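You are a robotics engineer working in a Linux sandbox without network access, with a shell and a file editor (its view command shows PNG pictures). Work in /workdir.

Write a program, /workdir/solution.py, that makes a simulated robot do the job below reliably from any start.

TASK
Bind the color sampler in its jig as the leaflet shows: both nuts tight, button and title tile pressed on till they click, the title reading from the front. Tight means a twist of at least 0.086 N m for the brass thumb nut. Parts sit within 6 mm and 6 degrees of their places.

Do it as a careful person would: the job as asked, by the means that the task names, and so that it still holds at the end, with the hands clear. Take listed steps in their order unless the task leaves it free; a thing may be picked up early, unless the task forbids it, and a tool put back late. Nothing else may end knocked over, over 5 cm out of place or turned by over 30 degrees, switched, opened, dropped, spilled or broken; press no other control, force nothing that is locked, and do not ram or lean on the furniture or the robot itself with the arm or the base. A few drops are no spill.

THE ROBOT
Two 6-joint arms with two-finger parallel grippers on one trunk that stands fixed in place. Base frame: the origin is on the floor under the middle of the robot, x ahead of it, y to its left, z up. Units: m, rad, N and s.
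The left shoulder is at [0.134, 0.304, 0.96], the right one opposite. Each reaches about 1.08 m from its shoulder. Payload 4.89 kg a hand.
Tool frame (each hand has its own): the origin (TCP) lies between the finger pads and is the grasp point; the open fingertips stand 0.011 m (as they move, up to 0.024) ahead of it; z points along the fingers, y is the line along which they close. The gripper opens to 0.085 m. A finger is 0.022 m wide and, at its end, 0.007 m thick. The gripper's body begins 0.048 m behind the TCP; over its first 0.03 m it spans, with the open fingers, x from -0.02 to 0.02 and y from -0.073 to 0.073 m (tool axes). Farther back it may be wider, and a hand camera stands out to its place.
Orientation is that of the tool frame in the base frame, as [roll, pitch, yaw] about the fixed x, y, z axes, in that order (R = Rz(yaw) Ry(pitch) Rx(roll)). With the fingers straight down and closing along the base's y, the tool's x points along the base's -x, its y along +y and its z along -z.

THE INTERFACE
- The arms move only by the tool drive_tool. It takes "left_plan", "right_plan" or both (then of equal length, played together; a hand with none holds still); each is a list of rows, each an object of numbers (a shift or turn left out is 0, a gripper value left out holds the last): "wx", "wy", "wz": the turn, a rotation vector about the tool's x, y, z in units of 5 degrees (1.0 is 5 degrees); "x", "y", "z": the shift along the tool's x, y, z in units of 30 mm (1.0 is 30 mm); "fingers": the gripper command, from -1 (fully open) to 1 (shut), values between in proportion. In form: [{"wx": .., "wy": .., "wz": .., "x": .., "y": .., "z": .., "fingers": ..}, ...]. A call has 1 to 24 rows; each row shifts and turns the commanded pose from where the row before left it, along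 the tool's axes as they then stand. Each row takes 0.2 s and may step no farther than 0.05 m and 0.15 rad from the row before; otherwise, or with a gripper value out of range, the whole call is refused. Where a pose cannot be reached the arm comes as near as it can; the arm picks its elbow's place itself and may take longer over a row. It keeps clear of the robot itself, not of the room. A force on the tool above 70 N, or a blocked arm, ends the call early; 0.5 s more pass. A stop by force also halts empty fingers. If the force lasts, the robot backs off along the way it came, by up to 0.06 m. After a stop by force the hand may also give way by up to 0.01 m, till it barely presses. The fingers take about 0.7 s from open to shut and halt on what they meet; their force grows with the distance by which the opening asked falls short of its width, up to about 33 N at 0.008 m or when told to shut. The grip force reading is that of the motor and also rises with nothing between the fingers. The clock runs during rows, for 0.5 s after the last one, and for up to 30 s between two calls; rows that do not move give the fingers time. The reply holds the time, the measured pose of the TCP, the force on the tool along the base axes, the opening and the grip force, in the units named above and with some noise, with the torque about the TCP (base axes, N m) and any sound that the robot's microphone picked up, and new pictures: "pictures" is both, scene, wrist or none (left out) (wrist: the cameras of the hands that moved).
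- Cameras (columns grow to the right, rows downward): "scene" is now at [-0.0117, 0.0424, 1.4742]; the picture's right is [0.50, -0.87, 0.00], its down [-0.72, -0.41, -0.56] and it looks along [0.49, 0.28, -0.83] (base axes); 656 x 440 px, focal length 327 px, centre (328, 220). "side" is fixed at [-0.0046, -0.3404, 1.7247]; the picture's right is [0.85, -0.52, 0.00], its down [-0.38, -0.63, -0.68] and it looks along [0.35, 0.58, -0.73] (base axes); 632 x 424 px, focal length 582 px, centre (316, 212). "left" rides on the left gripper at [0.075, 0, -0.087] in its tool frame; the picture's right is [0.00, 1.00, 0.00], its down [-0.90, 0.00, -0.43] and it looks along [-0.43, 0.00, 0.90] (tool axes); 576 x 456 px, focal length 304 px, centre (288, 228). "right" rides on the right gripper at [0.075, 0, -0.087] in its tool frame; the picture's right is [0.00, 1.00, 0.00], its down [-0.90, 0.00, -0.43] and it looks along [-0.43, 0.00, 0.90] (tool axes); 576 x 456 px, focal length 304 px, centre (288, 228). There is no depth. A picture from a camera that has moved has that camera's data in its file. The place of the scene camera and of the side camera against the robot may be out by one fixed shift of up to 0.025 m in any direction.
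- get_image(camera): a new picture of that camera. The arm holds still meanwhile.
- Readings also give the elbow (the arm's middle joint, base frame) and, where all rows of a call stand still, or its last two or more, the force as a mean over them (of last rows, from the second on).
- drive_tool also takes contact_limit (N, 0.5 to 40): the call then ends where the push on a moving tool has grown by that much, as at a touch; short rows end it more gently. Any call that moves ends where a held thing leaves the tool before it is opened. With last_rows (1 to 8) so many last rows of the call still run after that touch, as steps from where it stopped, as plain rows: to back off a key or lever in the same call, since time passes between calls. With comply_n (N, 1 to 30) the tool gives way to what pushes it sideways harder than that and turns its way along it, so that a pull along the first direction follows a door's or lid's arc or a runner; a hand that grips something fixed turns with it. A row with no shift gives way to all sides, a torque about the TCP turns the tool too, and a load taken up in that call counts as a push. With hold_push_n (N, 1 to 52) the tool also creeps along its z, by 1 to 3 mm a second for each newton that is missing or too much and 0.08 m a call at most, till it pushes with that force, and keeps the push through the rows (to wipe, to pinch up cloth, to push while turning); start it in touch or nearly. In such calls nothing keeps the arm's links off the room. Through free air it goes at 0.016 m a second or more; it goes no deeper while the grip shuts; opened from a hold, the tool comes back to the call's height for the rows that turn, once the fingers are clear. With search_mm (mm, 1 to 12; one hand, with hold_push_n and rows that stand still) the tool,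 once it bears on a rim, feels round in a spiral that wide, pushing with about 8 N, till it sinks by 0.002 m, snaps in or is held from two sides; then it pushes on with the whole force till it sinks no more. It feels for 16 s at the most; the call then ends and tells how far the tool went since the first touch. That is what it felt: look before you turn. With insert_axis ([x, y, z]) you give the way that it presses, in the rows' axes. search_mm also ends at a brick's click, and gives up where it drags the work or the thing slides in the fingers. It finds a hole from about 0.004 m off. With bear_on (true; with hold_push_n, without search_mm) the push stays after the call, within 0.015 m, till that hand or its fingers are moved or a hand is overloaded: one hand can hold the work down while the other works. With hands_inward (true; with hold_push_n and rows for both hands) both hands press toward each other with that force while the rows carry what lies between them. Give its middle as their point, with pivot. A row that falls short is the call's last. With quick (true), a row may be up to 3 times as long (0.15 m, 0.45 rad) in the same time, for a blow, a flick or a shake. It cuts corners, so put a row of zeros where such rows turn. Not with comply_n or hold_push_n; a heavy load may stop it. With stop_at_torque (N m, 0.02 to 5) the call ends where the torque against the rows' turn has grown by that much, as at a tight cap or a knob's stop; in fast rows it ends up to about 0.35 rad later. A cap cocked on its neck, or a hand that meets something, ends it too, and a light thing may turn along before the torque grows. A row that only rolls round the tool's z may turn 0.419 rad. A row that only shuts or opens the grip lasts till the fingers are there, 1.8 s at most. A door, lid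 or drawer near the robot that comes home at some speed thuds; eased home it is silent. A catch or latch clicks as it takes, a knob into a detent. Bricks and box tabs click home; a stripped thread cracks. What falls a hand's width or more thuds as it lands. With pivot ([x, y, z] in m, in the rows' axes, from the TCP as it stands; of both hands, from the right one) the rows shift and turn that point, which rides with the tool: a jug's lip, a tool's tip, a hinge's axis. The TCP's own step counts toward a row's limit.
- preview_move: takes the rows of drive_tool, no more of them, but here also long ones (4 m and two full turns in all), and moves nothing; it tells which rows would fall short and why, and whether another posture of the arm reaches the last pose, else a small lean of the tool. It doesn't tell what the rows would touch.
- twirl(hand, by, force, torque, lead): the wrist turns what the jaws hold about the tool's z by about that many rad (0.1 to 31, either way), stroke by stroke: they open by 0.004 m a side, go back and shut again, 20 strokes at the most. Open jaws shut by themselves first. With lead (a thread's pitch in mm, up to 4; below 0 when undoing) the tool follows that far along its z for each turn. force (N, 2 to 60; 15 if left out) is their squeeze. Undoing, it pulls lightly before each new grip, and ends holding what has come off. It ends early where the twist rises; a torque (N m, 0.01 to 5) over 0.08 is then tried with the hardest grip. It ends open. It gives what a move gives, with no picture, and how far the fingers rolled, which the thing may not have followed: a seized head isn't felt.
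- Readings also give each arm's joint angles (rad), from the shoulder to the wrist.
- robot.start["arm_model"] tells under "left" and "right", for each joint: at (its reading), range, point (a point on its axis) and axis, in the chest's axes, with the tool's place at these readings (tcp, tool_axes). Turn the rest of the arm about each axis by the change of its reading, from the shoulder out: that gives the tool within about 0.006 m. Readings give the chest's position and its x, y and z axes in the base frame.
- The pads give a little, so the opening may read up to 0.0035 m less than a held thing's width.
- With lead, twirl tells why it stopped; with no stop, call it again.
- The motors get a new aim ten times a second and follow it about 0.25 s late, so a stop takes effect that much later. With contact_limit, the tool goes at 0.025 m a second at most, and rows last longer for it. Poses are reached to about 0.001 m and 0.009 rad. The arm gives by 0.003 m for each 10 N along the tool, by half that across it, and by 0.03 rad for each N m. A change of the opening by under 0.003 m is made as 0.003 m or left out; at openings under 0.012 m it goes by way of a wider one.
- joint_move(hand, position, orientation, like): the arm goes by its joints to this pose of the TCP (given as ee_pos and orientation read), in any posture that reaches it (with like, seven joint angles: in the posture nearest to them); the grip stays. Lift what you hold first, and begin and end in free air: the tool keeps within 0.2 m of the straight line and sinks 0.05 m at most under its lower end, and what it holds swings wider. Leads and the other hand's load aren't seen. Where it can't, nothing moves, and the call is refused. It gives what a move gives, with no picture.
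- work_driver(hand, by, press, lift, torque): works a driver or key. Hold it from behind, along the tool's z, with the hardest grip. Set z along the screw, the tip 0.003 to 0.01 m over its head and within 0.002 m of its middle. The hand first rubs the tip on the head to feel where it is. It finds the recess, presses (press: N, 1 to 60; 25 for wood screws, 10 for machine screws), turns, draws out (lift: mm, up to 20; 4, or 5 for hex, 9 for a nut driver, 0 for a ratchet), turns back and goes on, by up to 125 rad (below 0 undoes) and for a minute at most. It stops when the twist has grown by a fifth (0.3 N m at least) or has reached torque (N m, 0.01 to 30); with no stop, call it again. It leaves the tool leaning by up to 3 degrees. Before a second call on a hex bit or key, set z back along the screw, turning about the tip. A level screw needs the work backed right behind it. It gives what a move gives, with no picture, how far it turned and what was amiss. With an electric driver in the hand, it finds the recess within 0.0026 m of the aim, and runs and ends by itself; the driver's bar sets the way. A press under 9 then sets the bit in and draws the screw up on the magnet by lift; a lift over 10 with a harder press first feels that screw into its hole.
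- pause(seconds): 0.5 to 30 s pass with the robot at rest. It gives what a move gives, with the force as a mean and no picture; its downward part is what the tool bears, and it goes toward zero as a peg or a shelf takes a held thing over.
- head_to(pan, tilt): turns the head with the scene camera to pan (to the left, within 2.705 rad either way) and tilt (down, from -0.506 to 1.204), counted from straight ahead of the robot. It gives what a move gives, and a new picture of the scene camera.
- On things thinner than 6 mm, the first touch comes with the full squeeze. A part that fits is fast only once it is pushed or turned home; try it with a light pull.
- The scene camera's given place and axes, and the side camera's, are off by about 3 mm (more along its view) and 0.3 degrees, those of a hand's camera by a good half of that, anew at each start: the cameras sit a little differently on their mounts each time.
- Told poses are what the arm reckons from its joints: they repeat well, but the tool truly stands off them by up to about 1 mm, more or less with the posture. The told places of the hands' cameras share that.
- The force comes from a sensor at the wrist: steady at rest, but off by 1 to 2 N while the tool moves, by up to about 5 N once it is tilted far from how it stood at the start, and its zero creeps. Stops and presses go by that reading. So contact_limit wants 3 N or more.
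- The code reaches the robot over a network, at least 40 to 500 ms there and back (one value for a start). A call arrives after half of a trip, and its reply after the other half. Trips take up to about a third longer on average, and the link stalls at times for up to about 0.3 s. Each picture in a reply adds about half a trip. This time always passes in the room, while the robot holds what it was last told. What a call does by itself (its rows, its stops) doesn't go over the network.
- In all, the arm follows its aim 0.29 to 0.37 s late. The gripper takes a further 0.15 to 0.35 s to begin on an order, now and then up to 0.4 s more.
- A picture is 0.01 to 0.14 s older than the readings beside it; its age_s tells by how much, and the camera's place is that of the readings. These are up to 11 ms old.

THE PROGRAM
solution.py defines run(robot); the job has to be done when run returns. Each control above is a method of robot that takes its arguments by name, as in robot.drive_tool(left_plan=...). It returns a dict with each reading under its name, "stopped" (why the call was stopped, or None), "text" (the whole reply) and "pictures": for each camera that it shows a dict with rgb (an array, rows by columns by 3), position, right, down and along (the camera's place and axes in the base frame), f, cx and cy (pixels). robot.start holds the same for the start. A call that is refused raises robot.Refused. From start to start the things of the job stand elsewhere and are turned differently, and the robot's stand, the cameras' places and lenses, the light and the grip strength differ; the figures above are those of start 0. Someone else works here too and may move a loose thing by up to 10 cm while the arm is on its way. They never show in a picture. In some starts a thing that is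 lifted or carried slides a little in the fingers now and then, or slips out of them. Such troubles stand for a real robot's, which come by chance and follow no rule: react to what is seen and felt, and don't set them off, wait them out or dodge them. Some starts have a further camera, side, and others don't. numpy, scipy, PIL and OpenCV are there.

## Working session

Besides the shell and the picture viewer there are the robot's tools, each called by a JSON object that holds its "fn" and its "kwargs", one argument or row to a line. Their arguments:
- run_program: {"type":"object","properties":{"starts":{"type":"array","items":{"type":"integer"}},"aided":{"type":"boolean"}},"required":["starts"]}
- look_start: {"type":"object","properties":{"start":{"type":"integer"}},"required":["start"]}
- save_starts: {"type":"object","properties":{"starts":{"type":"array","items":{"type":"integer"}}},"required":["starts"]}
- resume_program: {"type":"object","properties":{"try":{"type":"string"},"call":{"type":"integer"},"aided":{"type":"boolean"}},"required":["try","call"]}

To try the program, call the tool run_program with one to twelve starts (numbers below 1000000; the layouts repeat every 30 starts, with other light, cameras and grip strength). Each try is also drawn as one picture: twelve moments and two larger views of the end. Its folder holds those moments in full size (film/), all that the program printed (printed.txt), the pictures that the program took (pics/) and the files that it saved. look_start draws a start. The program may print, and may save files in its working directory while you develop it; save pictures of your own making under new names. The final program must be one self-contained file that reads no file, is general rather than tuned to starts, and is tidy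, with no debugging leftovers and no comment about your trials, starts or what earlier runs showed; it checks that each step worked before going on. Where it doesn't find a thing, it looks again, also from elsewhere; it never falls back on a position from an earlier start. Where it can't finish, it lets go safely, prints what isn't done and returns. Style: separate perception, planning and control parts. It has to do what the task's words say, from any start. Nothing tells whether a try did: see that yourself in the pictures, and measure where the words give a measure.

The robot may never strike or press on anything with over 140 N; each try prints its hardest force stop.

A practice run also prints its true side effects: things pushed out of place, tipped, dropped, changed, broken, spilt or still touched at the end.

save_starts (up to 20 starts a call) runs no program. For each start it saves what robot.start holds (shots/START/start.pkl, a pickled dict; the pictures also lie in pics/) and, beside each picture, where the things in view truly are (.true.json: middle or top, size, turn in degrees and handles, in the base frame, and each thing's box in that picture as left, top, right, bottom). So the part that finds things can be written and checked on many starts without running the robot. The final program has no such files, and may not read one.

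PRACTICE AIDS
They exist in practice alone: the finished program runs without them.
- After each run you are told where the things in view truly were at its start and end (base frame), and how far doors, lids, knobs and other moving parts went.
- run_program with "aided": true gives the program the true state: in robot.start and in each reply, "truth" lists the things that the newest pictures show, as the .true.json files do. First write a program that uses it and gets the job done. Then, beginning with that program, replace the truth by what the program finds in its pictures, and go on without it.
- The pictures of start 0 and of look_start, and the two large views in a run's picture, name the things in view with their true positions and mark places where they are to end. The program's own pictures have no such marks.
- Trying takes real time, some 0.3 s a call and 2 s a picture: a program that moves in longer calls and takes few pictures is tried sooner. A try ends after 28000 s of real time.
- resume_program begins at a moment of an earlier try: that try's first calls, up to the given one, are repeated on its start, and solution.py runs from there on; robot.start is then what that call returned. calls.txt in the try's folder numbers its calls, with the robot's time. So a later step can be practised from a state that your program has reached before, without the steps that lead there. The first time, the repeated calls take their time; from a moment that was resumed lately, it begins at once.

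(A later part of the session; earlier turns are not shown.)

```bash
cd /workdir; cat dev/src/3_find.py dev/src/4_plan.py
```

```text
# ======================================================================== perception: finding parts by colour and shape

def grid(low, high, cell, z):
    x, y = np.meshgrid(np.arange(low[0], high[0], cell), np.arange(low[1], high[1], cell), indexing='ij')
    return np.dstack([x, y, np.full_like(x, z)])


def chart(view, image, points):
    """The image's values at a grid of points, and which of these points the view shows."""
    pixels = view.project(points).astype(np.float32)
    return cv2.remap(image, pixels[..., 0], pixels[..., 1], cv2.INTER_LINEAR), view.shows(pixels)


def colour_features(view):
    logs = np.log(cv2.GaussianBlur(view.rgb, (0, 0), 0.8) + 6)
    return np.dstack([logs[..., 0] - logs[..., 1], logs[..., 2] - logs[..., 1], logs.mean(2)])


class Palette:
    """Tells the kit's colours apart in one camera, whose cast it takes from a view of the bench."""

    def __init__(self, view, low, high):
        features, shown = chart(view, colour_features(view), grid(low, high, 3 * MM, TABLE_Z))
        self.cast = np.median(features[shown], axis=0) - BENCH_COLOUR

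    def share(self, view, *colours):
        """How likely each pixel is to be of one of these colours."""
        if view.shares is None:
            features = colour_features(view) - self.cast
            odds = {name: (1 + (((features - mean) / spread) ** 2).sum(2) / 8) ** -5.5 / np.prod(spread)
                    for name, (mean, spread) in COLOURS.items()}
            total = sum(odds.values())
            view.shares = {name: (value / total).astype(np.float32) for name, value in odds.items()}
        return sum(view.shares[colour] for colour in colours)


def stencils(kind, heading, cell):
    """The weights of the cells that have the part's colour, and of those that lack it."""
    half = int(np.hypot(kind.length, kind.width) / 2 / cell) + 5
    x, y = np.mgrid[-half:half + 1, -half:half + 1] * cell
    c, s = np.cos(heading), np.sin(heading)
    x, y = c * x + s * y, c * y - s * x
    distance = kind.distance(x, y)
    inside, outside = distance < -0.5 * cell, (distance > 1.5 * cell) & (distance < 4.5 * cell)
    if kind is JIG:
        inside &= COVER.distance(x, y) > 0
        outside |= COVER.distance(x, y) < -cell
    if kind is NUT:
        inside &= np.hypot(x, y) > 3 * MM
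    return [(cells / cells.sum()).astype(np.float32) for cells in (inside, outside)]


@dataclass
class Sighting:
    """Where a view seems to show a part; the heading holds for either end."""
    pose: Pose
    score: float


def search(view, palette, kind, low, high, z, least=0.25):
    """The places between the corners low and high where the view shows the part's colour in its shape."""
    cell = float(np.clip(min(kind.length, kind.width) / 18, 1 * MM, 3 * MM))
    margin = max(kind.length, kind.width) / 2 + 5 * cell
    points = grid(np.asarray(low[:2]) - margin, np.asarray(high[:2]) + margin, cell, z)
    share, shown = chart(view, palette.share(view, kind.colour), points)
    layers = np.dstack([share * shown, shown]).astype(np.float32)
    headings = [np.pi / 2] if kind.round else np.arange(0, np.pi, np.pi / 30)
    scores = []
    for heading in headings:
        inside, outside = (cv2.filter2D(layers, -1, weights, borderType=cv2.BORDER_CONSTANT)
                           for weights in stencils(kind, heading, cell))
        contrast = inside[..., 0] / (inside[..., 1] + 1e-3) - 1.5 * outside[..., 0] / (outside[..., 1] + 1e-3)
        scores.append(contrast * np.clip(2 * np.minimum(inside[..., 1], outside[..., 1] + 0.1) - 0.6, 0, 1))
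    scores = np.array(scores)
    best = scores.max(0)
    span = int(min(kind.length, kind.width) / cell) + 4 | 1
    within = np.all((points[..., :2] >= low[:2]) & (points[..., :2] <= high[:2]), axis=2)
    peaks = np.argwhere(within & (best >= least) & (best == cv2.dilate(best, np.ones((span, span)))))
    found = [Sighting(Pose.level(points[i, j], headings[scores[:, i, j].argmax()]), float(best[i, j]))
             for i, j in peaks]
    return sorted(found, key=lambda sighting: -sighting.score)


def resting_guesses(view, kind, seen, table_z):
    """The ways in which a part that seems to be at this pose may lie: flat at several heights or leaning."""
    ways = [(lift * MM, 0.0, 0.0) for lift in (0, 7, 13.5, 21, 29, 37, 46, 56)]
    if kind.plate:
        ways += [(PLATE_WIDTH / 2 * np.sin(roll), side * roll, 0.0) for roll in (0.22, 0.45, 0.8) for side in (1, -1)]
        slopes = ((9, 0.1), (17, 0.2), (25, 0.3), (38, 0.2)) if kind.long else ((5, 0.5), (20, 0.7), (45, 0.7))
        ways += [(lift * MM, 0.0, side * pitch) for lift, pitch in slopes for side in (1, -1)]
    for lift, roll, pitch in ways:
        place = view.on_plane(view.project(seen.p), table_z + lift + kind.height)
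        yield Pose.level(place, seen.heading).nudged([0, 0, 0, roll, pitch, 0])


def end_for_end(pose):
    return pose.nudged([0, 0, 0, 0, 0, np.pi])


def best_fit(views, kind, guesses, freedom, reaches):
    """The best of the fits that start from these guesses."""
    freedom = np.array(freedom) * [1, 1, 1, 1, 1, not kind.round]
    best = None
    for guess in guesses:
        fit = fit_outline(views, kind.outline, guess, freedom, reaches)
        if best is None or fit.support > best.support + 0.02:
            best = fit
    return best


def colour_match(view, palette, kind, pose, length=PLATE_LENGTH):
    """The share of the part's top that has its colour at this pose, over so much of its length from the holes' end."""
    top = grid((kind.length / 2 - length, -kind.width / 2), (kind.length / 2, kind.width / 2), 1 * MM, 0.0)
    share, shown = chart(view, palette.share(view, kind.colour), pose.apply(top))
    use = shown & (kind.distance(top[..., 0], top[..., 1]) < -1 * MM)
    return float(share[use].mean()) if use.any() else 0.0


def clutter(view, palette, points):
    """How likely it is for each point of a grid that the view shows something other than the bare bench there."""
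    free, shown = chart(view, palette.share(view, 'table', 'shade', 'black'), points)
    return np.where(shown, np.clip(1 - 2 * free, 0, 1), 0.1)


def mark_strength(view, kind, part):
    """How much redder the tile is at its underline, or the cover at its stud, than at the opposite place."""
    if kind is TILE:
        mark = grid((-12 * MM, 7.5 * MM), (12 * MM, 9 * MM), 0.5 * MM, 0.0)
    else:
        mark = grid((STUD_ALONG - 2 * MM, -2 * MM), (STUD_ALONG + 2 * MM, 2 * MM), 0.5 * MM, 4 * MM)
    redness = colour_features(view)[..., 0]
    here, opposite = (chart(view, redness, pose.apply(mark))[0].mean() for pose in (part, end_for_end(part)))
    return here - opposite


def post_evidence(views, palette, jig):
    """The share of brass where the posts would stand, were the jig at this pose."""
    points = jig.apply([[(HOLE_ALONG, side * HOLE_ACROSS, z) for z in np.linspace(0.25, 0.95, 15) * POST_HEIGHT]
                        for side in (1, -1)])
    return float(np.mean([chart(view, palette.share(view, NUT.colour), points)[0] for view in views]))


def sidesteps(pose):
    """Starts for fits among close, parallel edges."""
    steps = (0.0, 1.5 * MM, -1.5 * MM)
    return [pose.nudged([x, y, 0, 0, 0, 0]) for x in steps for y in steps]


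def silhouette_pose(views, palette, kind, guess):
    """Fits the outline to where the part's colour ends, which finds its height and lean from far off."""
    masks = [view.showing(60 * palette.share(view, kind.colour)) for view in views]
    freedom = [10 * MM, 10 * MM, 20 * MM, 0.3 * kind.plate, 0.1 * kind.plate, 0.1 * (not kind.round)]
    return fit_outline(masks, kind.outline, guess, freedom, (24, 16, 16, 10, 6, 4)).pose


def measure_plate(views, kind, guesses):
    freedom = [8 * MM, 8 * MM, 5 * MM, 0.1, 0.1, 0.15]
    fit = best_fit(views, kind, guesses, freedom, (7, 5, 3, 2, 1.5))
    ends = (fit.pose, end_for_end(fit.pose)) if kind.long else (fit.pose,)
    if kind is COVER:
        fits = [best_fit(views, kind, [end], freedom, (5, 3, 2, 1.5)) for end in ends]
        return max(fits, key=lambda end: end.support + 0.3 * mark_strength(views[0], kind, end.pose))
    return best_fit(views, kind, ends, freedom, (5, 3, 2, 1.5))


def measure_small(views, kind, guesses, table_z):
    freedom = [3 * MM, 3 * MM, 1.5 * MM, 0.0, 0.0, 0.15]
    reaches = (3, 2, 1.5) if kind.round else (6, 3, 2, 1.5)
    fit = best_fit(views, kind, [start for pose in guesses for start in sidesteps(pose)], freedom, reaches)
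    if abs(fit.pose.p[2] - kind.height - table_z) < 4 * MM:
        freedom[2] = 0.0
        fit = best_fit(views, kind, [fit.pose.at_height(table_z + kind.height)], freedom, (3, 2, 1.5))
    if kind is TILE:
        ends = [best_fit(views, kind, sidesteps(pose), freedom, (2, 1.5, 1.5))
                for pose in (fit.pose, end_for_end(fit.pose))]
        return max(ends, key=lambda end: mark_strength(views[0], kind, end.pose))
    return fit


def measure(views, palette, kind, seen, table_z):
    """Fits a sighted part to close pictures, trying each way in which it may lie; a poor fit is the next start."""
    fits = []
    while len(fits) < 3 and all(fit.support < 0.7 for fit in fits):
        resting = list(resting_guesses(views[0], kind, seen, table_z))
        guesses = [silhouette_pose(views, palette, kind, pose) for pose in [seen] + resting[::3]] + resting
        fits.append(measure_plate(views, kind, guesses) if kind.plate else measure_small(views, kind, guesses, table_z))
        seen = fits[-1].pose
    return max(fits, key=lambda fit: fit.support)


def measure_held(view, kind, held):
    """Fits a part in the fingers near its last known pose in the tool's frame, else farther off."""
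    guess = view.tool @ held
    if kind.long:
        # Seen at this slant the far end is easily mistaken for the swatch's edge.
        view.hide(guess.apply(kind.corners() * [0.2, 1.2, 1] - [PLATE_LENGTH / 2, 0, 0]))
    near = sidesteps(guess) if kind is TILE else [guess]
    rise, pitch = (2 * MM, 0.03) if kind.long else (0.3 * MM, 0.01)
    fit = best_fit([view], kind, near, [3 * MM, 3 * MM, rise, 0.005, pitch, 0.05], (4, 3, 2, 1.5))
    if kind.plate and fit.support < 0.75:
        far = [(view.tool @ held.shifted(np.array([x, 0, z]) * MM)).nudged([0, 0, 0, 0, pitch, 0])
               for x in (0, 4, -4, 8, -8) for z in (0, 3) for pitch in (0, 0.15, -0.15)]
        other = best_fit([view], kind, far, [3 * MM, 3 * MM, 2 * MM, 0.03, 0.1, 0.05], (6, 3, 2, 1.5))
        fit = other if other.support > fit.support + 0.1 else fit
    if not kind.plate and (fit.support < 0.55 or np.linalg.norm(fit.pose.p - guess.p) > 1.2 * MM):
        # One view cannot tell a small part's slide across the fingers from the likelier one along them.
        slid = [view.tool @ held.shifted(UP * z * MM) for z in (2, 4, 6, -2, -4)]
        other = best_fit([view], kind, slid, [0.1 * MM, 3 * MM, 2 * MM, 0.005, 0.01, 0.05], (4, 3, 2, 1.5))
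        fit = other if other.support > fit.support - 0.1 else fit
    return Fit(view.tool.inverse() @ fit.pose, fit.support, fit.count)


def recognised(views, palette, kind, fit, slack=0.0):
    """Tells whether a fit stands for a real part of this kind; slack lowers the support that it needs."""
    if fit.support + slack < kind.least_support or fit.count < 20:
        return False
    if fit.pose.p[2] - kind.height < TABLE_Z - 7 * MM or colour_match(views[0], palette, kind, fit.pose) < 0.35:
        return False
    return kind is not TILE or mark_strength(views[0], kind, fit.pose) > 0.1


def uppermost(view, palette, kind, pose):
    """Tells whether a leaf shows its colour at its holes, where a spacer lies if the outline is another leaf's."""
    return not kind.long or colour_match(view, palette, kind, pose, SPACER_LENGTH) > 0.3


# ======================================================================== planning

def bearing(place):
    """The direction of the arm's plane when the tool stands over this place."""
    dx, dy = place[:2] - ARM_AXIS
    return np.arctan2(dy, dx) + np.arcsin(min(1.0, ARM_OFFSET / np.hypot(dx, dy)))


def forearm_end(place):
    """The leftmost point of the forearm when the tool stands over this place."""
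    return Pose.level(place, bearing(place)).apply([-0.06, 0.195, 0.25])


def wound(pose):
    """The pose's heading, counted so that no turn between two such headings meets the wrist's stop."""
    return bearing(pose.p) + (pose.heading - bearing(pose.p)) % (2 * np.pi)


def wrist_room(pose):
    """How far the pose's heading is from the one at which the wrist meets its stop."""
    return abs(wrap(pose.heading - bearing(pose.p)))


def within_wrist(pose):
    """The pose, turned about the vertical as little as keeps the wrist off its stop."""
    lack = max(0.0, WRIST_MARGIN - wrist_room(pose)) * np.sign(wrap(pose.heading - bearing(pose.p)))
    return Pose(pose.p, turn(UP * lack) @ pose.R)


def survey_pose(x, y):
    """High over the bench, with the camera on the robot's side and tipped to look ahead."""
    return tool_pose([x, y, TABLE_Z + 0.26], np.pi, (0.0, -0.2, 0.0))


def roll_of(part):
    """The angle by which the part rises along its y."""
    return float(np.arcsin(part.R[2, 1]))


def pitch_of(part):
    """The angle by which the part falls along its x."""
    return float(-np.arcsin(part.R[2, 0]))


def leans(part):
    """Tells whether the part leans too far to be carried to the jig as it is."""
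    return abs(roll_of(part)) > 0.12 or abs(pitch_of(part)) > MOST_PITCH + 0.15


def finger_ground(near, far):
    """Points under both fingers, between these distances from the tool's axis."""
    ground = grid((-12.5 * MM, near), (12.6 * MM, far), 1 * MM, 0.0)
    return np.vstack([ground, ground * [1, -1, 1]])


def set_down_pose(held, place):
    """The tool's pose that has a held plate at this place, pitched to level it as far as that is safe."""
    pitch = np.clip(np.arctan2(held.R[0, 2], -held.R[2, 2]), -MOST_PITCH, MOST_PITCH)
    tool = within_wrist(tool_pose(place.p, place.heading + held.heading)).nudged([0, 0, 0, 0, pitch, 0])
    return tool.shifted(place.p - tool.apply(held.p))


def pitched(tips, pitch, opening):
    """The tool's pose with the fingertips at this pose, pitched about them; the camera rises with the pitch."""
    return tips.nudged([0, 0, 0, 0, pitch, 0]).nudged([0, 0, -tip_reach(opening), 0, 0, 0])


@dataclass
class Grip:
    """The tool's pose for taking a part, the part's width between the fingers and their opening on the way down.

    A part can be fitted from a plain grip; any other only serves to lay it down better."""
    pose: Pose
    width: float
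    opening: float
    plain: bool = True
    cost: float = 0.0


class Bench:
    """The measured jig, the stack on it, and the places and ways that follow from them."""

    def __init__(self, jig):
        self.jig = jig
        self.top_leaf_z = jig.p[2]
        self.table_z = jig.p[2] - JIG_HEIGHT
        self.racked_z = self.table_z + RACK_HEIGHT + PLATE
        self.travel_z = self.table_z + 97 * MM
        self.low, self.high = jig.p[:2] + BENCH_LOW, jig.p[:2] + BENCH_HIGH

    def seat(self, kind, level):
        return self.jig.nudged([HOLE_ALONG - kind.hole_along, 0, (level + 1) * PLATE, 0, 0, 0])

    def post_tip(self, side):
        return self.jig.apply([HOLE_ALONG, side * HOLE_ACROSS, POST_HEIGHT])

    def post_corners(self, side, radius):
        return self.post_tip(side) + [(x, y, z) for x in (-radius, radius) for y in (-radius, radius)
                                      for z in (2 * MM, -12 * MM)]

    def leaflet_corners(self):
        return [(self.jig.p[0] + LEAFLET_FOOT + 10 * MM + LEAFLET_SLOPE * z, self.jig.p[1] + y, self.table_z + z)
                for y in LEAFLET_SIDES for z in (0.0, LEAFLET_HEIGHT)]

    def surveys(self, round_):
        """Places from which the whole bench is seen; they differ from one round to the next."""
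        x, y = self.jig.p[:2]
        if round_ % 2 == 0:
            return [survey_pose(x - 0.07, y + side) for side in (0.0, -0.26, 0.26)]
        return [survey_pose(x - 0.11, y + side) for side in (0.32, 0.13, -0.13, -0.32)]

    def racked(self, part):
        """Tells whether a plate lies level at the height of the racks, away from the jig."""
        return (part.lean < LEVEL_ENOUGH and abs(part.p[2] - self.racked_z) < 2.5 * MM
                and self.floor(part.p) == self.table_z)

    def beside_jig(self, part):
        """Tells whether a leaf lies too far in for its end to stand clear of the jig."""
        return abs(part.p[1] - self.jig.p[1]) < DRAWN_CLEAR - 10 * MM

    def threaded(self, kind, part):
        """Tells whether both holes of a plate are on the posts."""
        holes_ = part.apply([(kind.hole_along, side * HOLE_ACROSS, 0) for side in (1, -1)])
        return all(np.linalg.norm((holes_ - self.post_tip(side))[:, :2], axis=1).min() < 2.5 * MM for side in (1, -1))

    def on_a_post(self, part):
        return any(np.linalg.norm((part.p - self.post_tip(side))[:2]) < NUT.width for side in (1, -1))

    def free_place(self, clutter_at):
        """The fingertips' pose over the emptiest place off the jig's right end, where the arm has the most room."""
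        places = grid((-50 * MM, -150 * MM), (65 * MM, -130 * MM), 10 * MM, 0.0).reshape(-1, 3)
        places += [*self.jig.p[:2], self.table_z]
        around = grid((-30 * MM, -30 * MM), (26 * MM, 21 * MM), 2 * MM, 4 * MM)
        place = min(places, key=lambda p: clutter_at(p + around).mean())
        return tool_pose(place + UP * NUT.height, RIGHTING_HEADING)

    def floor(self, points):
        """The height of the table, the jig, the stack or the posts under the points."""
        along, across, _ = np.moveaxis(self.jig.inverse().apply(points), -1, 0)
        posts = np.hypot(along - HOLE_ALONG, abs(across) - HOLE_ACROSS) < 4 * MM
        zones = [posts, COVER.distance(along, across) < 1.5 * MM, JIG.distance(along, across) < 1 * MM]
        heights = [self.jig.p[2] + POST_HEIGHT, self.top_leaf_z + PLATE, self.jig.p[2] - JIG_RIM]
        return np.select(zones, heights, self.table_z)

    def room(self, points):
        """How far the points keep from the leaflet and the walls."""
        x, y, z = (points - [*self.jig.p[:2], self.table_z]).T
        leaflet = np.max([LEAFLET_FOOT + LEAFLET_SLOPE * z - x, LEAFLET_SIDES[0] - y, y - LEAFLET_SIDES[1]], axis=0)
        return float(min(leaflet.min(), (y - WALL_SIDES[0]).min(), (WALL_SIDES[1] - y).min()))

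    def clearance(self, pose, opening):
        """How far the hand and the forearm keep from the leaflet, the walls and the finished stack."""
        points = np.vstack([pose.apply(hand_hull(opening)), forearm_end(pose.p)])
        along, across, up = self.jig.inverse().apply(points).T
        return min(self.room(points), float(np.maximum(COVER.distance(along, across), up - POST_HEIGHT).min()))

    def look_pose(self, part, along=0.0, across=0.0):
        """Over a point of the part, or as near to that as leaves the hand room."""
        x, y, _ = Pose.level(part.p, part.heading).apply([along, across, 0])
        pose = within_wrist(tool_pose([max(x, NEAREST_LOOK_X), y, self.travel_z], part.heading))
        for _ in range(20):
            if self.clearance(pose, FULL_OPENING) > 8 * MM:
                break
            inward = (self.jig.p - [0.15, 0, 0] - pose.p) * [1, 1, 0]
            pose = within_wrist(pose.shifted(inward / np.linalg.norm(inward) * 8 * MM))
        return pose

    def look_poses(self, kind, part):
        """Two views that together give the depth: one from straight over the part or its holes, one from aside."""
        if kind.long:
            aside = np.sign(part.R[:2, 1] @ (self.jig.p - [0.05, 0, 0] - part.p)[:2])
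            return [self.look_pose(part), self.look_pose(part, across=aside * 40 * MM)]
        return [self.look_pose(part, along=-60 * MM), self.look_pose(part)]

    def route(self, start, goal):
        """Up, across along a lane well short of the leaflet, and down."""
        lane = self.jig.p[0] + 50 * MM
        first, last = (pose.at_height(max(pose.p[2], self.travel_z)) for pose in (start, goal))
        way = [first]
        if np.linalg.norm((first.p - last.p)[:2]) > 70 * MM or abs(wound(first) - wound(last)) > 0.5:
            way += [within_wrist(pose.shifted([lane - pose.p[0], 0, 0])) for pose in (first, last) if pose.p[0] > lane]
        return way + [last, goal]

    def trail(self, kind, last, origin):
        """The places where a part may have fallen that was missed at last, on its way from origin."""
        back = (origin.p - last.p) * [1, 1, 0]
        length = np.linalg.norm(back) + 1e-9
        points = [last.p + back * min(way / length, 1.0) for way in (10 * MM, 60 * MM)]
        return [Pose.level(p, last.heading).at_height(self.floor(p) + kind.height + 5 * MM) for p in points]

    def slide(self, part):
        """Where to press on a leaf that cannot be gripped as it lies, and where it is to be drawn.

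        Near the jig it is drawn out past the jig's end. At a rack it is tipped by its overhang and drawn onto it."""
        roll = roll_of(part)
        side = np.sign(roll)
        uphill = Pose.level(np.zeros(3), part.heading).apply([0, side, 0])
        level = Pose.level(part.p, part.heading)
        if abs(part.p[1] - self.jig.p[1]) < LEAF_RACKS_FROM:
            along = self.jig.inverse().apply(part.p)[0]
            out = self.jig.R[:, 0] * np.sign(along)
            press = Pose.level(part.apply([25 * MM * (out @ part.R[:, 0]), 0, 0]), self.jig.heading + np.pi / 2)
            shift = out * max(DRAWN_CLEAR - abs(along), 0.0) - uphill * 60 * MM * abs(roll)
            return press, level.shifted(shift).at_height(self.table_z + PLATE)
        overhang = max(0.0, PLATE_WIDTH - RACK_HEIGHT / np.sin(abs(roll)))
        pivot = part.apply([0, side * (PLATE_WIDTH / 2 - overhang), -PLATE])
        press = Pose.level(pivot + uphill * 0.3 * overhang + UP * PLATE, part.heading)
        return press, level.shifted(uphill * (PLATE_WIDTH / 2 - overhang + 26 * MM)).at_height(self.racked_z)


class GripPlanner:
    """Chooses the grip on one part. clutter_at tells how taken points look; misses are tool poses that failed."""

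    def __init__(self, bench, kind, part, clutter_at, misses):
        self.bench, self.kind, self.part, self.clutter_at, self.misses = bench, kind, part, clutter_at, misses

    def hindrance(self, pose):
        """A cost for the wrist's stop and for being like a grip that has failed."""
        alike = sum(np.linalg.norm((miss.p - pose.p)[:2]) < 6 * MM and abs(np.sin(miss.heading - pose.heading)) < 0.4
                    for miss in self.misses)
        return 6 * alike + 100 * (wrist_room(pose) < WRIST_MARGIN - 0.01)

    def obstacles(self, ground, step=0.0):
        """The share of the ground under the fingertips that is taken; a fixed step this high does not count."""
        floor, z = self.bench.floor(ground), ground[..., 2]
        loose = self.clutter_at(ground + UP * (self.bench.table_z + 4 * MM - z)[..., None]) * (z < self.bench.racked_z)
        return float(np.where(floor > self.bench.table_z, floor > z + step, loose).mean())

    def across(self, along=0.0, aside=0.0, quarters=0, most_pitch=MOST_PITCH):
        """The grip across a plate, off its middle and turned as given. The tool follows its lean only so far."""
        bench, hold = self.bench, self.part.nudged([along, aside, 0, 0, 0, quarters * np.pi / 2])
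        lean, most = np.array([roll_of(hold), pitch_of(hold)]), np.array([0.1, most_pitch])
        frame = hold.nudged([0, 0, 0, *(np.clip(lean, -most, most) - lean), 0])
        half = (self.kind.length if quarters else self.kind.width) / 2
        section = [(0, y, z) for y in (-half, half) for z in (0, -PLATE)]
        _, across, up = (frame.inverse() @ hold).apply(section).T
        width = np.ptp(across)
        opening = width + (8 if (hold.apply(section)[:, 2] < bench.table_z + 5 * MM).any() else 12) * MM
        tips = frame @ Pose(np.array([0.0, (across.min() + across.max()) / 2, up.min() - GRIP_DEPTH]), FINGERS_DOWN)
        swept = tips.apply(finger_ground(width / 2, opening / 2 + 7 * MM))
        lack = (bench.floor(swept) - swept[..., 2]).max()
        tips = tips.shifted(UP * max(0.0, lack - 2.5 * MM))
        pose = within_wrist(tips.nudged([0, 0, -tip_reach(width), 0, 0, 0]))
        hull = pose.apply(hand_hull(opening))
        ground = tips.apply(finger_ground(width / 2 + 2.5 * MM, opening / 2 + 9 * MM))
        plain = not quarters and abs(along) < 10 * MM and most_pitch > 0 and not leans(hold)
        cost = (12 * self.obstacles(ground, GRIP_DEPTH + PLATE) + max(0.0, lack - 4.5 * MM) / (1.5 * MM)
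                + 10 * abs(lean[0]) + 2 * (not plain) + np.hypot(along, aside) / (50 * MM) + 3 * (most_pitch == 0)
                + max(0.0, (bench.floor(hull) - hull[:, 2]).max() - 3 * MM, 3 * MM - bench.room(hull)) / MM)
        return Grip(pose, width, opening, plain, cost + self.hindrance(pose))

    def plate_grips(self):
        """The grips on a plate, the best first: across its middle, farther along, or across a spacer's short side."""
        if self.bench.racked(self.part) and not self.misses:
            return [self.across()]
        if self.kind.long:
            ways = [(x * MM, 0.0, 0) for x in (0, 17, -17, 34, -34, 51, -51, 68, -68)]
        else:
            ways = [(x * MM, 0.0, 0) for x in (0, 8, -8)]
            ways += [(0.0, y * MM, quarters) for y in (0, 10, -10, 20, -20) for quarters in (1, -1)]
        grips = [self.across(*way, most_pitch) for way in ways for most_pitch in (MOST_PITCH, 0.0)]
        dbg('GRIP', [(round(float(g.cost), 1), ((self.part.inverse() @ g.pose).p[:2] * 1e3).round().astype(int).tolist(), int(g.width * 1e3)) for g in grips[:1] + sorted(grips, key=lambda g: g.cost)[:2]])  #DBG
        return sorted(grips, key=lambda grip: grip.cost)

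    def small_grip(self, pitch):
        """The grip whose fingers come down on the freest ground.

        The tool is pitched so that the wrist stands farther out, which lets the arm reach close to the body."""
        bench, kind, part = self.bench, self.kind, self.part
        if kind.round:
            headings = bench.jig.heading + np.arange(24) * np.pi / 12
        else:
            skews = (0, 15, -15, 30, -30) if kind is FALLEN_NUT else (0,)
            headings = part.heading + np.radians([end + skew for end in (0, 180) for skew in skews])
        tips_z = part.p[2] - kind.height + max(3 * MM, 1.2 * MM + FINGER_WIDTH / 2 * np.sin(pitch))
        shifts = np.array([0, 0.5, -0.5, 1, -1]) * min(0.4 * max(kind.length, kind.width), 8 * MM)
        grips = []
        for heading, shift, play in product(headings, shifts, (12 * MM, 6 * MM)):
            outward, opening = np.cos(heading - bearing(part.p)), kind.width + play
            tips = tool_pose(part.p, heading).at_height(tips_z).nudged([shift, 0, 0, 0, 0, 0])
            pose = pitched(tips, -np.copysign(pitch, outward), kind.width)
            ground = tips.apply(finger_ground(kind.width / 2 + 3 * MM, opening / 2 + 11 * MM))
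            cost = (60 * self.obstacles(ground) + abs(shift) / (5 * MM) + (12 * MM - play) / (5 * MM)
                    + 0.2 * abs(wrap(heading - bench.jig.heading)) + 40 * pitch * (1 - abs(outward))
                    + 4 * abs(np.sin(heading - part.heading)) * (not kind.round)
                    + max(0.0, 5 * MM - bench.clearance(pose, opening)) / MM + self.hindrance(pose))
            grips.append(Grip(pose, kind.width, opening, cost=cost))
        dbg('grips', [(round(g.cost, 2), g.pose, g.opening) for g in sorted(grips, key=lambda g: g.cost)[:3]])  #DBG
        return min(grips, key=lambda grip: grip.cost)
```

```bash
cd /workdir; cat dev/src/5_hand.py; sed -n 1,300p dev/src/6_job.py
```

```text
# ======================================================================== control: the arm

class Hand:
    """The left arm, its gripper and its camera. Poses are in the frame of the camera's told places."""

    def __init__(self, robot):
        self.robot = robot
        self.mount = np.zeros(6)
        self.fingers = -1.0
        self.offset = View(robot.start['pictures']['left']).tool.p - np.array(robot.start['left_ee_pos'])
        self.aim = None
        self.clicked = False
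        self._note(robot.start)

    def _note(self, reply):
        """Takes in a reply. The next move starts from the measured place and the commanded attitude."""
        self.time, self.stopped = reply['t'], reply['stopped'] or ''
        self.pose = Pose(np.array(reply['left_ee_pos']) + self.offset,
                         Rotation.from_euler('xyz', reply['left_orientation']).as_matrix())
        self.opening = reply['left_gripper_width']
        heard = [line for line in reply['text'].splitlines() if 'heard' in line]
        self.clicked |= any('snap' in line or 'click' in line for line in heard)
        follows = self.aim is not None and Rotation.from_matrix(self.pose.R @ self.aim.R.T).magnitude() < 0.02
        self.aim = Pose(self.pose.p, self.aim.R if follows else self.pose.R)
        dbg(f"    t{reply['t']:.1f}", self.pose, 'F', reply['left_force'], reply['left_ft_torque'], 'w', self.opening, reply['left_finger_force'], (reply['stopped'] or '')[:200].replace('the force on the tool changed by as much as was asked; the commanded pose now lies on the row\'s line, as far along as the tool got', 'touch'), *[l for l in reply['text'].splitlines() if not l.startswith(('left_','right_','t:','chest','head','truth','left joints','stopped'))])  #DBG

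    def _call(self, control, **arguments):
        try:
            self._note(control(**arguments))
        except self.robot.Refused as refusal:
            self.stopped, self.aim = f'refused: {refusal}', self.pose
            dbg('REFUSED', refusal)  #DBG

    def _row(self, start, end):
        step = start.inverse() @ end
        x, y, z = step.p / (30 * MM)
        wx, wy, wz = Rotation.from_matrix(step.R).as_rotvec() / np.radians(5)
        row = dict(x=x, y=y, z=z, wx=wx, wy=wy, wz=wz, fingers=self.fingers)
        return {key: float(value) for key, value in row.items()}

    @staticmethod
    def _between(start, end, step):
        h0, h1, lean0, lean1 = wound(start), wound(end), start.split()[1], end.split()[1]
        swing = abs(h1 - h0) + np.linalg.norm(lean1 - lean0)
        count = int(np.ceil(max(np.linalg.norm(end.p - start.p) / step, swing / 0.14) - 1e-6))
        return [tool_pose(start.p + (end.p - start.p) * t, h0 + (h1 - h0) * t, lean0 + (lean1 - lean0) * t)
                for t in np.linspace(0, 1, count + 1)[1:]]

    def _drive(self, poses, **options):
        """Sends the poses as rows; tells whether all of them were played."""
        last = self.aim
        for first in range(0, len(poses), 24):
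            batch = poses[first:first + 24]
            rows = [self._row(a, b) for a, b in zip([last] + batch, batch)]
            last = self.aim = batch[-1]
            dbg(f'  drive n{len(rows)}', last, options or '')  #DBG
            self._call(self.robot.drive_tool, left_plan=rows, **options)
            if self.stopped:
                return False
        return True

    def reaches(self, goal):
        """Asks, without moving, whether the arm can get there."""
        poses = self._between(self.aim, goal, 40 * MM)[::-3][::-1]
        rows = [self._row(a, b) for a, b in zip([self.aim] + poses, poses)]
        dbg('  preview', goal, self.robot.preview_move(left_plan=rows)['text'][:150])  #DBG
        return 'fall short' not in self.robot.preview_move(left_plan=rows)['text']

    def move(self, *goals, step=40 * MM, **options):
        """Goes through the goals in straight lines and comes to rest; tells whether it got to the last."""
        for _ in range(3):
            poses, start = [], self.aim
            for goal in goals:
                poses += self._between(start, goal, step)
                start = goal
            if not self._drive(poses + [start] * 3, **options):
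                return False
            if np.linalg.norm(self.pose.p - start.p) < 2.5 * MM:
                return True
            goals = goals[-1:]
        return False

    def sink(self, depth, limit, step=1.5 * MM):
        """Goes straight down until a touch of limit newtons; tells whether the way was free."""
        poses = self._between(self.aim, self.aim.shifted(-UP * max(depth, 0.0)), step)
        return self._drive(poses, contact_limit=limit)

    def settle(self, point, target, tolerance=0.3 * MM):
        """Brings a point of the tool's frame over the target, always from one side, as the joints stick."""
        for gain in (1.0, 0.6, 0.5, 0.5, 0.5):
            miss = (target - self.pose.apply(point)) * [1, 1, 0]
            dbg('   miss', miss * 1e3)  #DBG
            if np.linalg.norm(miss) < tolerance:
                return
            goal = self.aim.shifted(miss * gain)
            if not self._drive([goal.shifted(np.array([2.5, 2.5, 0]) * MM)] * 3 + [goal] * 4):
                return

    def circle(self, radius, push):
        """Circles twice about where it stands while it pushes down."""
        radii = radius * np.minimum(1.0, np.minimum(np.arange(1, 23) / 4, np.arange(21, -1, -1) / 2))
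        angles = np.arange(22) * np.pi / 4.5
        shifts = radii[:, None] * np.column_stack([np.cos(angles), np.sin(angles), np.zeros(22)])
        self._drive([self.aim.shifted(shift) for shift in shifts], hold_push_n=push)

    def drag(self, shift, push):
        self._drive([self.aim] * 5 + self._between(self.aim, self.aim.shifted(shift), 1.5 * MM), hold_push_n=push)

    def push(self, force):
        self._drive([self.aim] * 8, hold_push_n=force)

    def set_opening(self, opening):
        fingers = float(np.clip(1 - 2 * opening / FULL_OPENING, -1, 1))
        if fingers != self.fingers:
            self.fingers = fingers
            self._drive([self.aim] * 5)

    def twirl(self, torque):
        """Turns a nut on for a while; tells whether the twist rose to the torque."""
        dbg('  twirl')  #DBG
        self._call(self.robot.twirl, hand='left', by=31, lead=THREAD_PITCH_MM, torque=torque)
        self.fingers = float(1 - 2 * self.opening / FULL_OPENING)
        return 'rose to the torque' in self.stopped

    def look(self, holding=False):
        reply = self.robot.get_image(camera='left')
        keep('view', (reply['pictures']['left'], self.pose.p, self.pose.R, self.opening, self.mount, reply.get('truth')))  #DBG
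        self.shots = getattr(self, 'shots', -1) + 1; dbg('  view', self.shots)  #DBG
        return View(reply['pictures']['left'], self.mount, self.opening + (6 * MM if holding else 0.0))


# ======================================================================== control: the job

MOST_TRIES = 8
PATIENCE = 3600.0  # after so many seconds, a step that fails is not tried again


class Setback(Exception):
    """A try went wrong; the step can be tried again."""


class Missing(Setback):
    """A part is nowhere to be seen."""


@dataclass
class Load:
    """The part in the fingers: its width between them, its pose in the tool's frame, and where the tool took it."""
    kind: Kind
    width: float
    held: Pose
    origin: Pose


class Binder:
    """Finds, takes and fits the parts, and checks each step."""

    def __init__(self, robot):
        self.hand = Hand(robot)
        self.bench = self.palette = self.cover = self.load = None
        self.overviews = []
        self.surveys_made = 0
        self.fitted = []
        self.vacancy = None  # a place on a rack that a leaf has been taken from
        self.trail = []  # where a part that has slipped may lie
        self.misses = []  # the tool's poses of the grips that have failed in this step

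    # ---------------------------------------------------------------- moving

    def check_load(self):
        if self.load and ('left the tool' in self.hand.stopped or self.hand.opening < 0.75 * self.load.width):
            load, self.load = self.load, None
            self.trail = self.bench.trail(load.kind, self.hand.pose @ load.held, load.origin)
            raise Setback(f'the {load.kind.name} slipped out of the fingers')

    def move(self, *goals, step=40 * MM, **options):
        arrived = self.hand.move(*goals, step=min(step, 25 * MM) if self.load else step, **options)
        self.check_load()
        if not arrived:
            raise Setback(f'the arm fell short ({self.hand.stopped or "out of reach"})')

    def ease(self, goal):
        """A short move among the parts, which any touch ends."""
        self.move(goal, step=4 * MM, contact_limit=8)

    def go(self, goal):
        *way, above, _ = self.bench.route(self.hand.aim, goal)
        self.move(*way, above)
        if above.p[2] - goal.p[2] > 1 * MM:
            self.ease(goal)

    def rise(self):
        if self.hand.pose.p[2] < self.bench.travel_z - 3 * MM:
            self.move(self.hand.aim.at_height(self.bench.travel_z), step=12 * MM)

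    def sink(self, depth, limit=3):
        free = self.hand.sink(depth, limit)
        self.check_load()
        return free

    def touch(self, point, heading, height):
        """Comes down on a point with the fingertips shut, feeling its way from this height above it."""
        self.hand.set_opening(0.0)
        self.go(within_wrist(tool_pose(point + UP * (tip_reach(0.0) + height), heading)))
        if self.sink(height + 5 * MM):
            raise Setback('the fingertips met nothing')

    def release(self):
        width, self.load = self.load.width, None
        self.hand.set_opening(width + 12 * MM)

    # ---------------------------------------------------------------- finding

    def find_jig(self):
        """Finds the jig, feels its height, and measures its place together with the camera's seat."""
        hand = self.hand
        for y in SHOULDER_Y + np.array([0.03, 0.2, -0.15]):
            self.move(survey_pose(0.42, y))
            view = hand.look()
            self.palette = Palette(view, (0.28, y - 0.25), (0.6, y + 0.25))
            sightings = search(view, self.palette, JIG, (0.3, y - 0.25), (0.65, y + 0.25), TABLE_Z + 8 * MM, 0.55)
            if sightings:
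                break
        else:
            raise Setback('the jig is not in sight')
        jig = sightings[0].pose.at_height(TABLE_Z + JIG_HEIGHT)
        views = []
        for *place, quarters in ((0, -30, 118, 1), (20, 0, 118, 2), (-40, 0, 118, 0), (68, 0, 85, 0), (0, 0, 80, 0)):
            self.move(tool_pose(jig.apply(np.array(place) * MM), jig.heading + quarters * np.pi / 2))
            views.append(hand.look())
        hand.set_opening(20 * MM)
        self.ease(hand.aim.at_height(jig.p[2] + tip_reach(hand.opening) + 8 * MM))
        touched = not hand.sink(14 * MM, 4, 1 * MM)
        jig = jig.at_height(hand.pose.p[2] - tip_reach(hand.opening))
        self.move(hand.aim.shifted(UP * 60 * MM))
        hand.set_opening(FULL_OPENING)
        hand.mount, fit = calibrate(views, jig)
        jig = max(fit.pose, end_for_end(fit.pose), key=partial(post_evidence, views, self.palette))
        dbg('JIG', sightings[0].pose, sightings[0].score, 'mount', hand.mount * 1e3, fit, 'posts', post_evidence(views, self.palette, jig))  #DBG
        if not touched or fit.support < 0.6 or post_evidence(views, self.palette, jig) < 0.15:
            raise Setback('the jig could not be measured')
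        self.bench = Bench(jig)

    def look_from(self, pose):
        """A picture from there, without the leaflet's drawings."""
        self.go(pose)
        if self.hand.opening < 60 * MM:
            self.hand.set_opening(FULL_OPENING)
        view = self.hand.look()
        view.hide(self.bench.leaflet_corners())
        return view

    def survey(self):
        self.hand.set_opening(FULL_OPENING)
        self.overviews = [self.look_from(pose) for pose in self.bench.surveys(self.surveys_made)]
        self.surveys_made += 1

    def is_fitted(self, kind, part):
        return any(other is kind and np.linalg.norm(part.p - pose.p) < 4 * MM for other, pose in self.fitted)

    def sightings(self, kind):
        """The likely places of a part in the overviews, the surest and the nearest to the jig first."""
        bench, found = self.bench, []
        z = bench.table_z + kind.height + (RACK_HEIGHT if kind.plate else 0.0)
        for view in self.overviews:
            if kind is NUT:
                for side in (1, -1):
                    view.hide(bench.post_corners(side, 5 * MM))
            found += search(view, self.palette, kind, bench.low, bench.high, z)
        found.sort(key=lambda seen: 2 * np.linalg.norm(seen.pose.p - bench.jig.p) - seen.score)
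        best = max((seen.score for seen in found), default=0.0)
        distinct = []
        for seen in found:
            apart = all(np.linalg.norm(seen.pose.p - other.pose.p) > 15 * MM for other in distinct)
            if apart and seen.score > 0.5 * best:
                distinct.append(seen)
        dbg('sightings', kind.name, [(s.pose, round(s.score, 2)) for s in distinct])  #DBG
        return distinct[:7]

    def inspect(self, kind, part):
        """Measures a sighted part from close by. Gives its pose and the view from above, or None."""
        bench = self.bench
        if abs(wrap(part.heading - bench.jig.heading)) > np.pi / 2:
            part = end_for_end(part)
        for _ in range(3):
            first, second = bench.look_poses(kind, part)
            views = [self.look_from(first)]
            sightings = search(views[0], self.palette, kind, part.p - 35 * MM, part.p + 35 * MM, part.p[2], 0.15)
            if not sightings and part.lean < LEVEL_ENOUGH:
                return None
            seen = sightings[0].pose if sightings else part
            views.append(self.look_from(second))
            fit = measure(views, self.palette, kind, seen, bench.table_z)
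            known = recognised(views, self.palette, kind, fit)
            dbg('INSPECT', kind.name, round(sightings[0].score, 2) if sightings else 0, fit, known)  #DBG
            found = fit.pose if known else seen
            if not (known and kind.long) and abs(wrap(found.heading - part.heading)) > np.pi / 2:
                found = found if known and kind is TILE else end_for_end(found)
            turned = kind.long and abs(wrap(found.heading - part.heading)) > 0.4
            if not turned and np.linalg.norm((found.p - part.p)[:2]) < 20 * MM:
                found = Pose.level(found.p, found.heading) if found.lean < LEVEL_ENOUGH else found
                return (found, views[0]) if known and not self.is_fitted(kind, found) else None
            part = found
        return None

    def locate(self, kind):
        """Looks for a part where one has just fallen, else over the whole bench."""
        for place in self.trail:
            found = self.inspect(kind, place)
            if found:
                self.trail = [found[0]]
                return found
        for round_ in range(3):
            if round_ or not self.overviews:
                self.survey()
            for sighting in self.sightings(kind):
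                found = self.inspect(kind, sighting.pose)
                if found:
                    return found
        raise Missing(f'no {kind.name} was found')

    def locate_fallen_nut(self):
        """Gives the pose of a nut that lies on its side and the view of it from above."""
        for sighting in self.sightings(NUT):
            place = sighting.pose.p
            view = self.look_from(self.bench.look_pose(sighting.pose, along=-CAMERA_ON_TOOL.p[0]))
            axis_z = self.bench.floor(place) + NUT.width / 2
            found = search(view, self.palette, FALLEN_NUT, place - 20 * MM, place + 20 * MM, axis_z, 0.7)
            dbg('FALLEN', [(s.pose, round(s.score, 2)) for s in found])  #DBG
            if found and not self.bench.on_a_post(found[0].pose):
                return found[0].pose.shifted(UP * NUT.width / 2), view
        raise Missing('no nut was found')

    def seen_at(self, kind, place):
        """The pose of the part that stands at or near this place, or None."""
        views = [self.look_from(pose) for pose in self.bench.look_poses(kind, place)]
        tilt = 0.03 if kind.plate else 0.0
        guesses = [place.shifted(UP * rise * MM) for rise in (0, 3, 6)]
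        fit = best_fit(views, kind, guesses, [2 * MM, 2 * MM, 3 * MM, tilt, tilt, 0.03], (4, 3, 2, 1.5))
        # A spacer or a nut has the colour of what lies under it, so only its edges tell that it is there.
        known = recognised(views, self.palette, kind, fit, 0.0 if kind in (SPACER, NUT) else 0.08)
        known &= uppermost(views[0], self.palette, kind, fit.pose)
        dbg('SEEN', kind.name, fit, known, 'off', (fit.pose.p - place.p) * 1e3)  #DBG
        off = fit.pose.p - place.p
        return fit.pose if known and np.linalg.norm(off[:2]) < 4 * MM and off[2] > -2.5 * MM else None

    def on_posts(self, kind, seat):
        """The pose of a plate that lies on its seat or hangs on the posts above it, or None."""
        placed = self.seen_at(kind, seat)
        if placed is None:
            views = [self.look_from(pose) for pose in self.bench.look_poses(kind, seat)]
            fit = measure(views, self.palette, kind, seat, self.bench.table_z)
            dbg('SEEN high', kind.name, fit, recognised(views, self.palette, kind, fit), self.bench.threaded(kind, fit.pose))  #DBG
            known = recognised(views, self.palette, kind, fit) and uppermost(views[0], self.palette, kind, fit.pose)
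            if known and fit.pose.p[2] > seat.p[2] - 2.5 * MM:
                placed, self.trail = fit.pose, [fit.pose]
        return placed if placed and self.bench.threaded(kind, placed) else None

    # ---------------------------------------------------------------- taking

    def close_on(self, kind, grip):
        """Goes down round the part and shuts the fingers in stages, as their tips reach farther while closing."""
        hand, narrow = self.hand, grip.width + 4 * MM
        growth = tip_reach(narrow) - tip_reach(grip.opening)
        if not hand.sink(hand.pose.p[2] - grip.pose.p[2], 4) and growth > 1 * MM:
            hand.move(hand.aim.shifted(UP * growth))
        if grip.opening - narrow > 3 * MM:
            hand.set_opening(narrow)
        if hand.pose.p[2] - grip.pose.p[2] > 1.2 * MM:
            hand.sink(hand.pose.p[2] - grip.pose.p[2], 4, 0.8 * MM)
        for squeeze in (0.5 * MM, 8 * MM):
            hand.set_opening(grip.width - squeeze)
        if abs(hand.opening - grip.width) > 2 * MM + 0.05 * grip.width:
            hand.set_opening(grip.opening)
            raise Setback(f'the fingers missed the {kind.name}')
        hand.set_opening(0.0)

    def take(self, kind, part, grip):
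        """Comes down on a measured part, makes sure that it is still there, and grips it."""
        hand = self.hand
        self.misses.append(grip.pose)
        hand.set_opening(grip.opening)
        top = part.apply(kind.corners())[:, 2].max()
        self.go(grip.pose.at_height(top + tip_reach(grip.opening) + 8 * MM))
        fit = fit_outline([hand.look()], kind.outline, part, [2 * MM, 2 * MM, 0.3 * MM, 0, 0, 0.02 * (not kind.round)],
                          (4, 2, 1.5))
        shift = (fit.pose.p - part.p) * [1, 1, 0]
        dbg('HOVER', fit, shift * 1e3)  #DBG
        if fit.support < 0.5 or np.linalg.norm(shift) > 3 * MM:
            self.misses.pop()
            raise Setback(f'the {kind.name} is no longer where it was')
        hand.settle(np.zeros(3), grip.pose.p + shift, 1 * MM)
        self.close_on(kind, grip)
        held = hand.pose.inverse() @ fit.pose
        heading = 0.0 if kind.round else np.pi / 2 * round(held.heading / (np.pi / 2))
        squared = tool_pose([held.p[0], 0.0, held.p[2]], heading, held.split()[1])
        self.load, self.misses, self.trail = Load(kind, grip.width, squared, hand.pose), [], []
        dbg('HELD', held, squared)  #DBG
        for view in self.overviews:
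            view.hide(part.apply(kind.corners() * 1.1))

    def planner(self, kind, part, view):
        return GripPlanner(self.bench, kind, part, partial(clutter, view, self.palette), self.misses)

    def draw(self, kind, part):
        """Draws a leaf with the fingertips to where it lies flat or has room; tells about where it then lies."""
        press, place = self.bench.slide(part)
        self.touch(press.p, press.heading, part.apply(kind.corners())[:, 2].max() - press.p[2] + 6 * MM)
        self.hand.drag((place.p - part.p) * [1, 1, 0], 6)
        self.rise()
        return place

    def lay_down(self, place):
        """Sets the held plate down at a rack, where it comes to lie flat."""
        self.rise()
        self.go(set_down_pose(self.load.held, place.shifted(UP * 25 * MM)))
        self.sink(25 * MM + RACK_HEIGHT)
        self.release()
        self.rise()

    def reachable(self, kind, grips):
        """The first of the grips that the arm can reach with a little to spare."""
        for grip in grips:
            if self.hand.reaches(grip.pose.shifted(np.array([-3, 0, -3]) * MM)):
                return grip
        raise Setback(f'the {kind.name} is out of reach')

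    def pick_plate(self, kind):
        """Takes a plate with a plain grip. One that leans or is hemmed in is first laid down better."""
```

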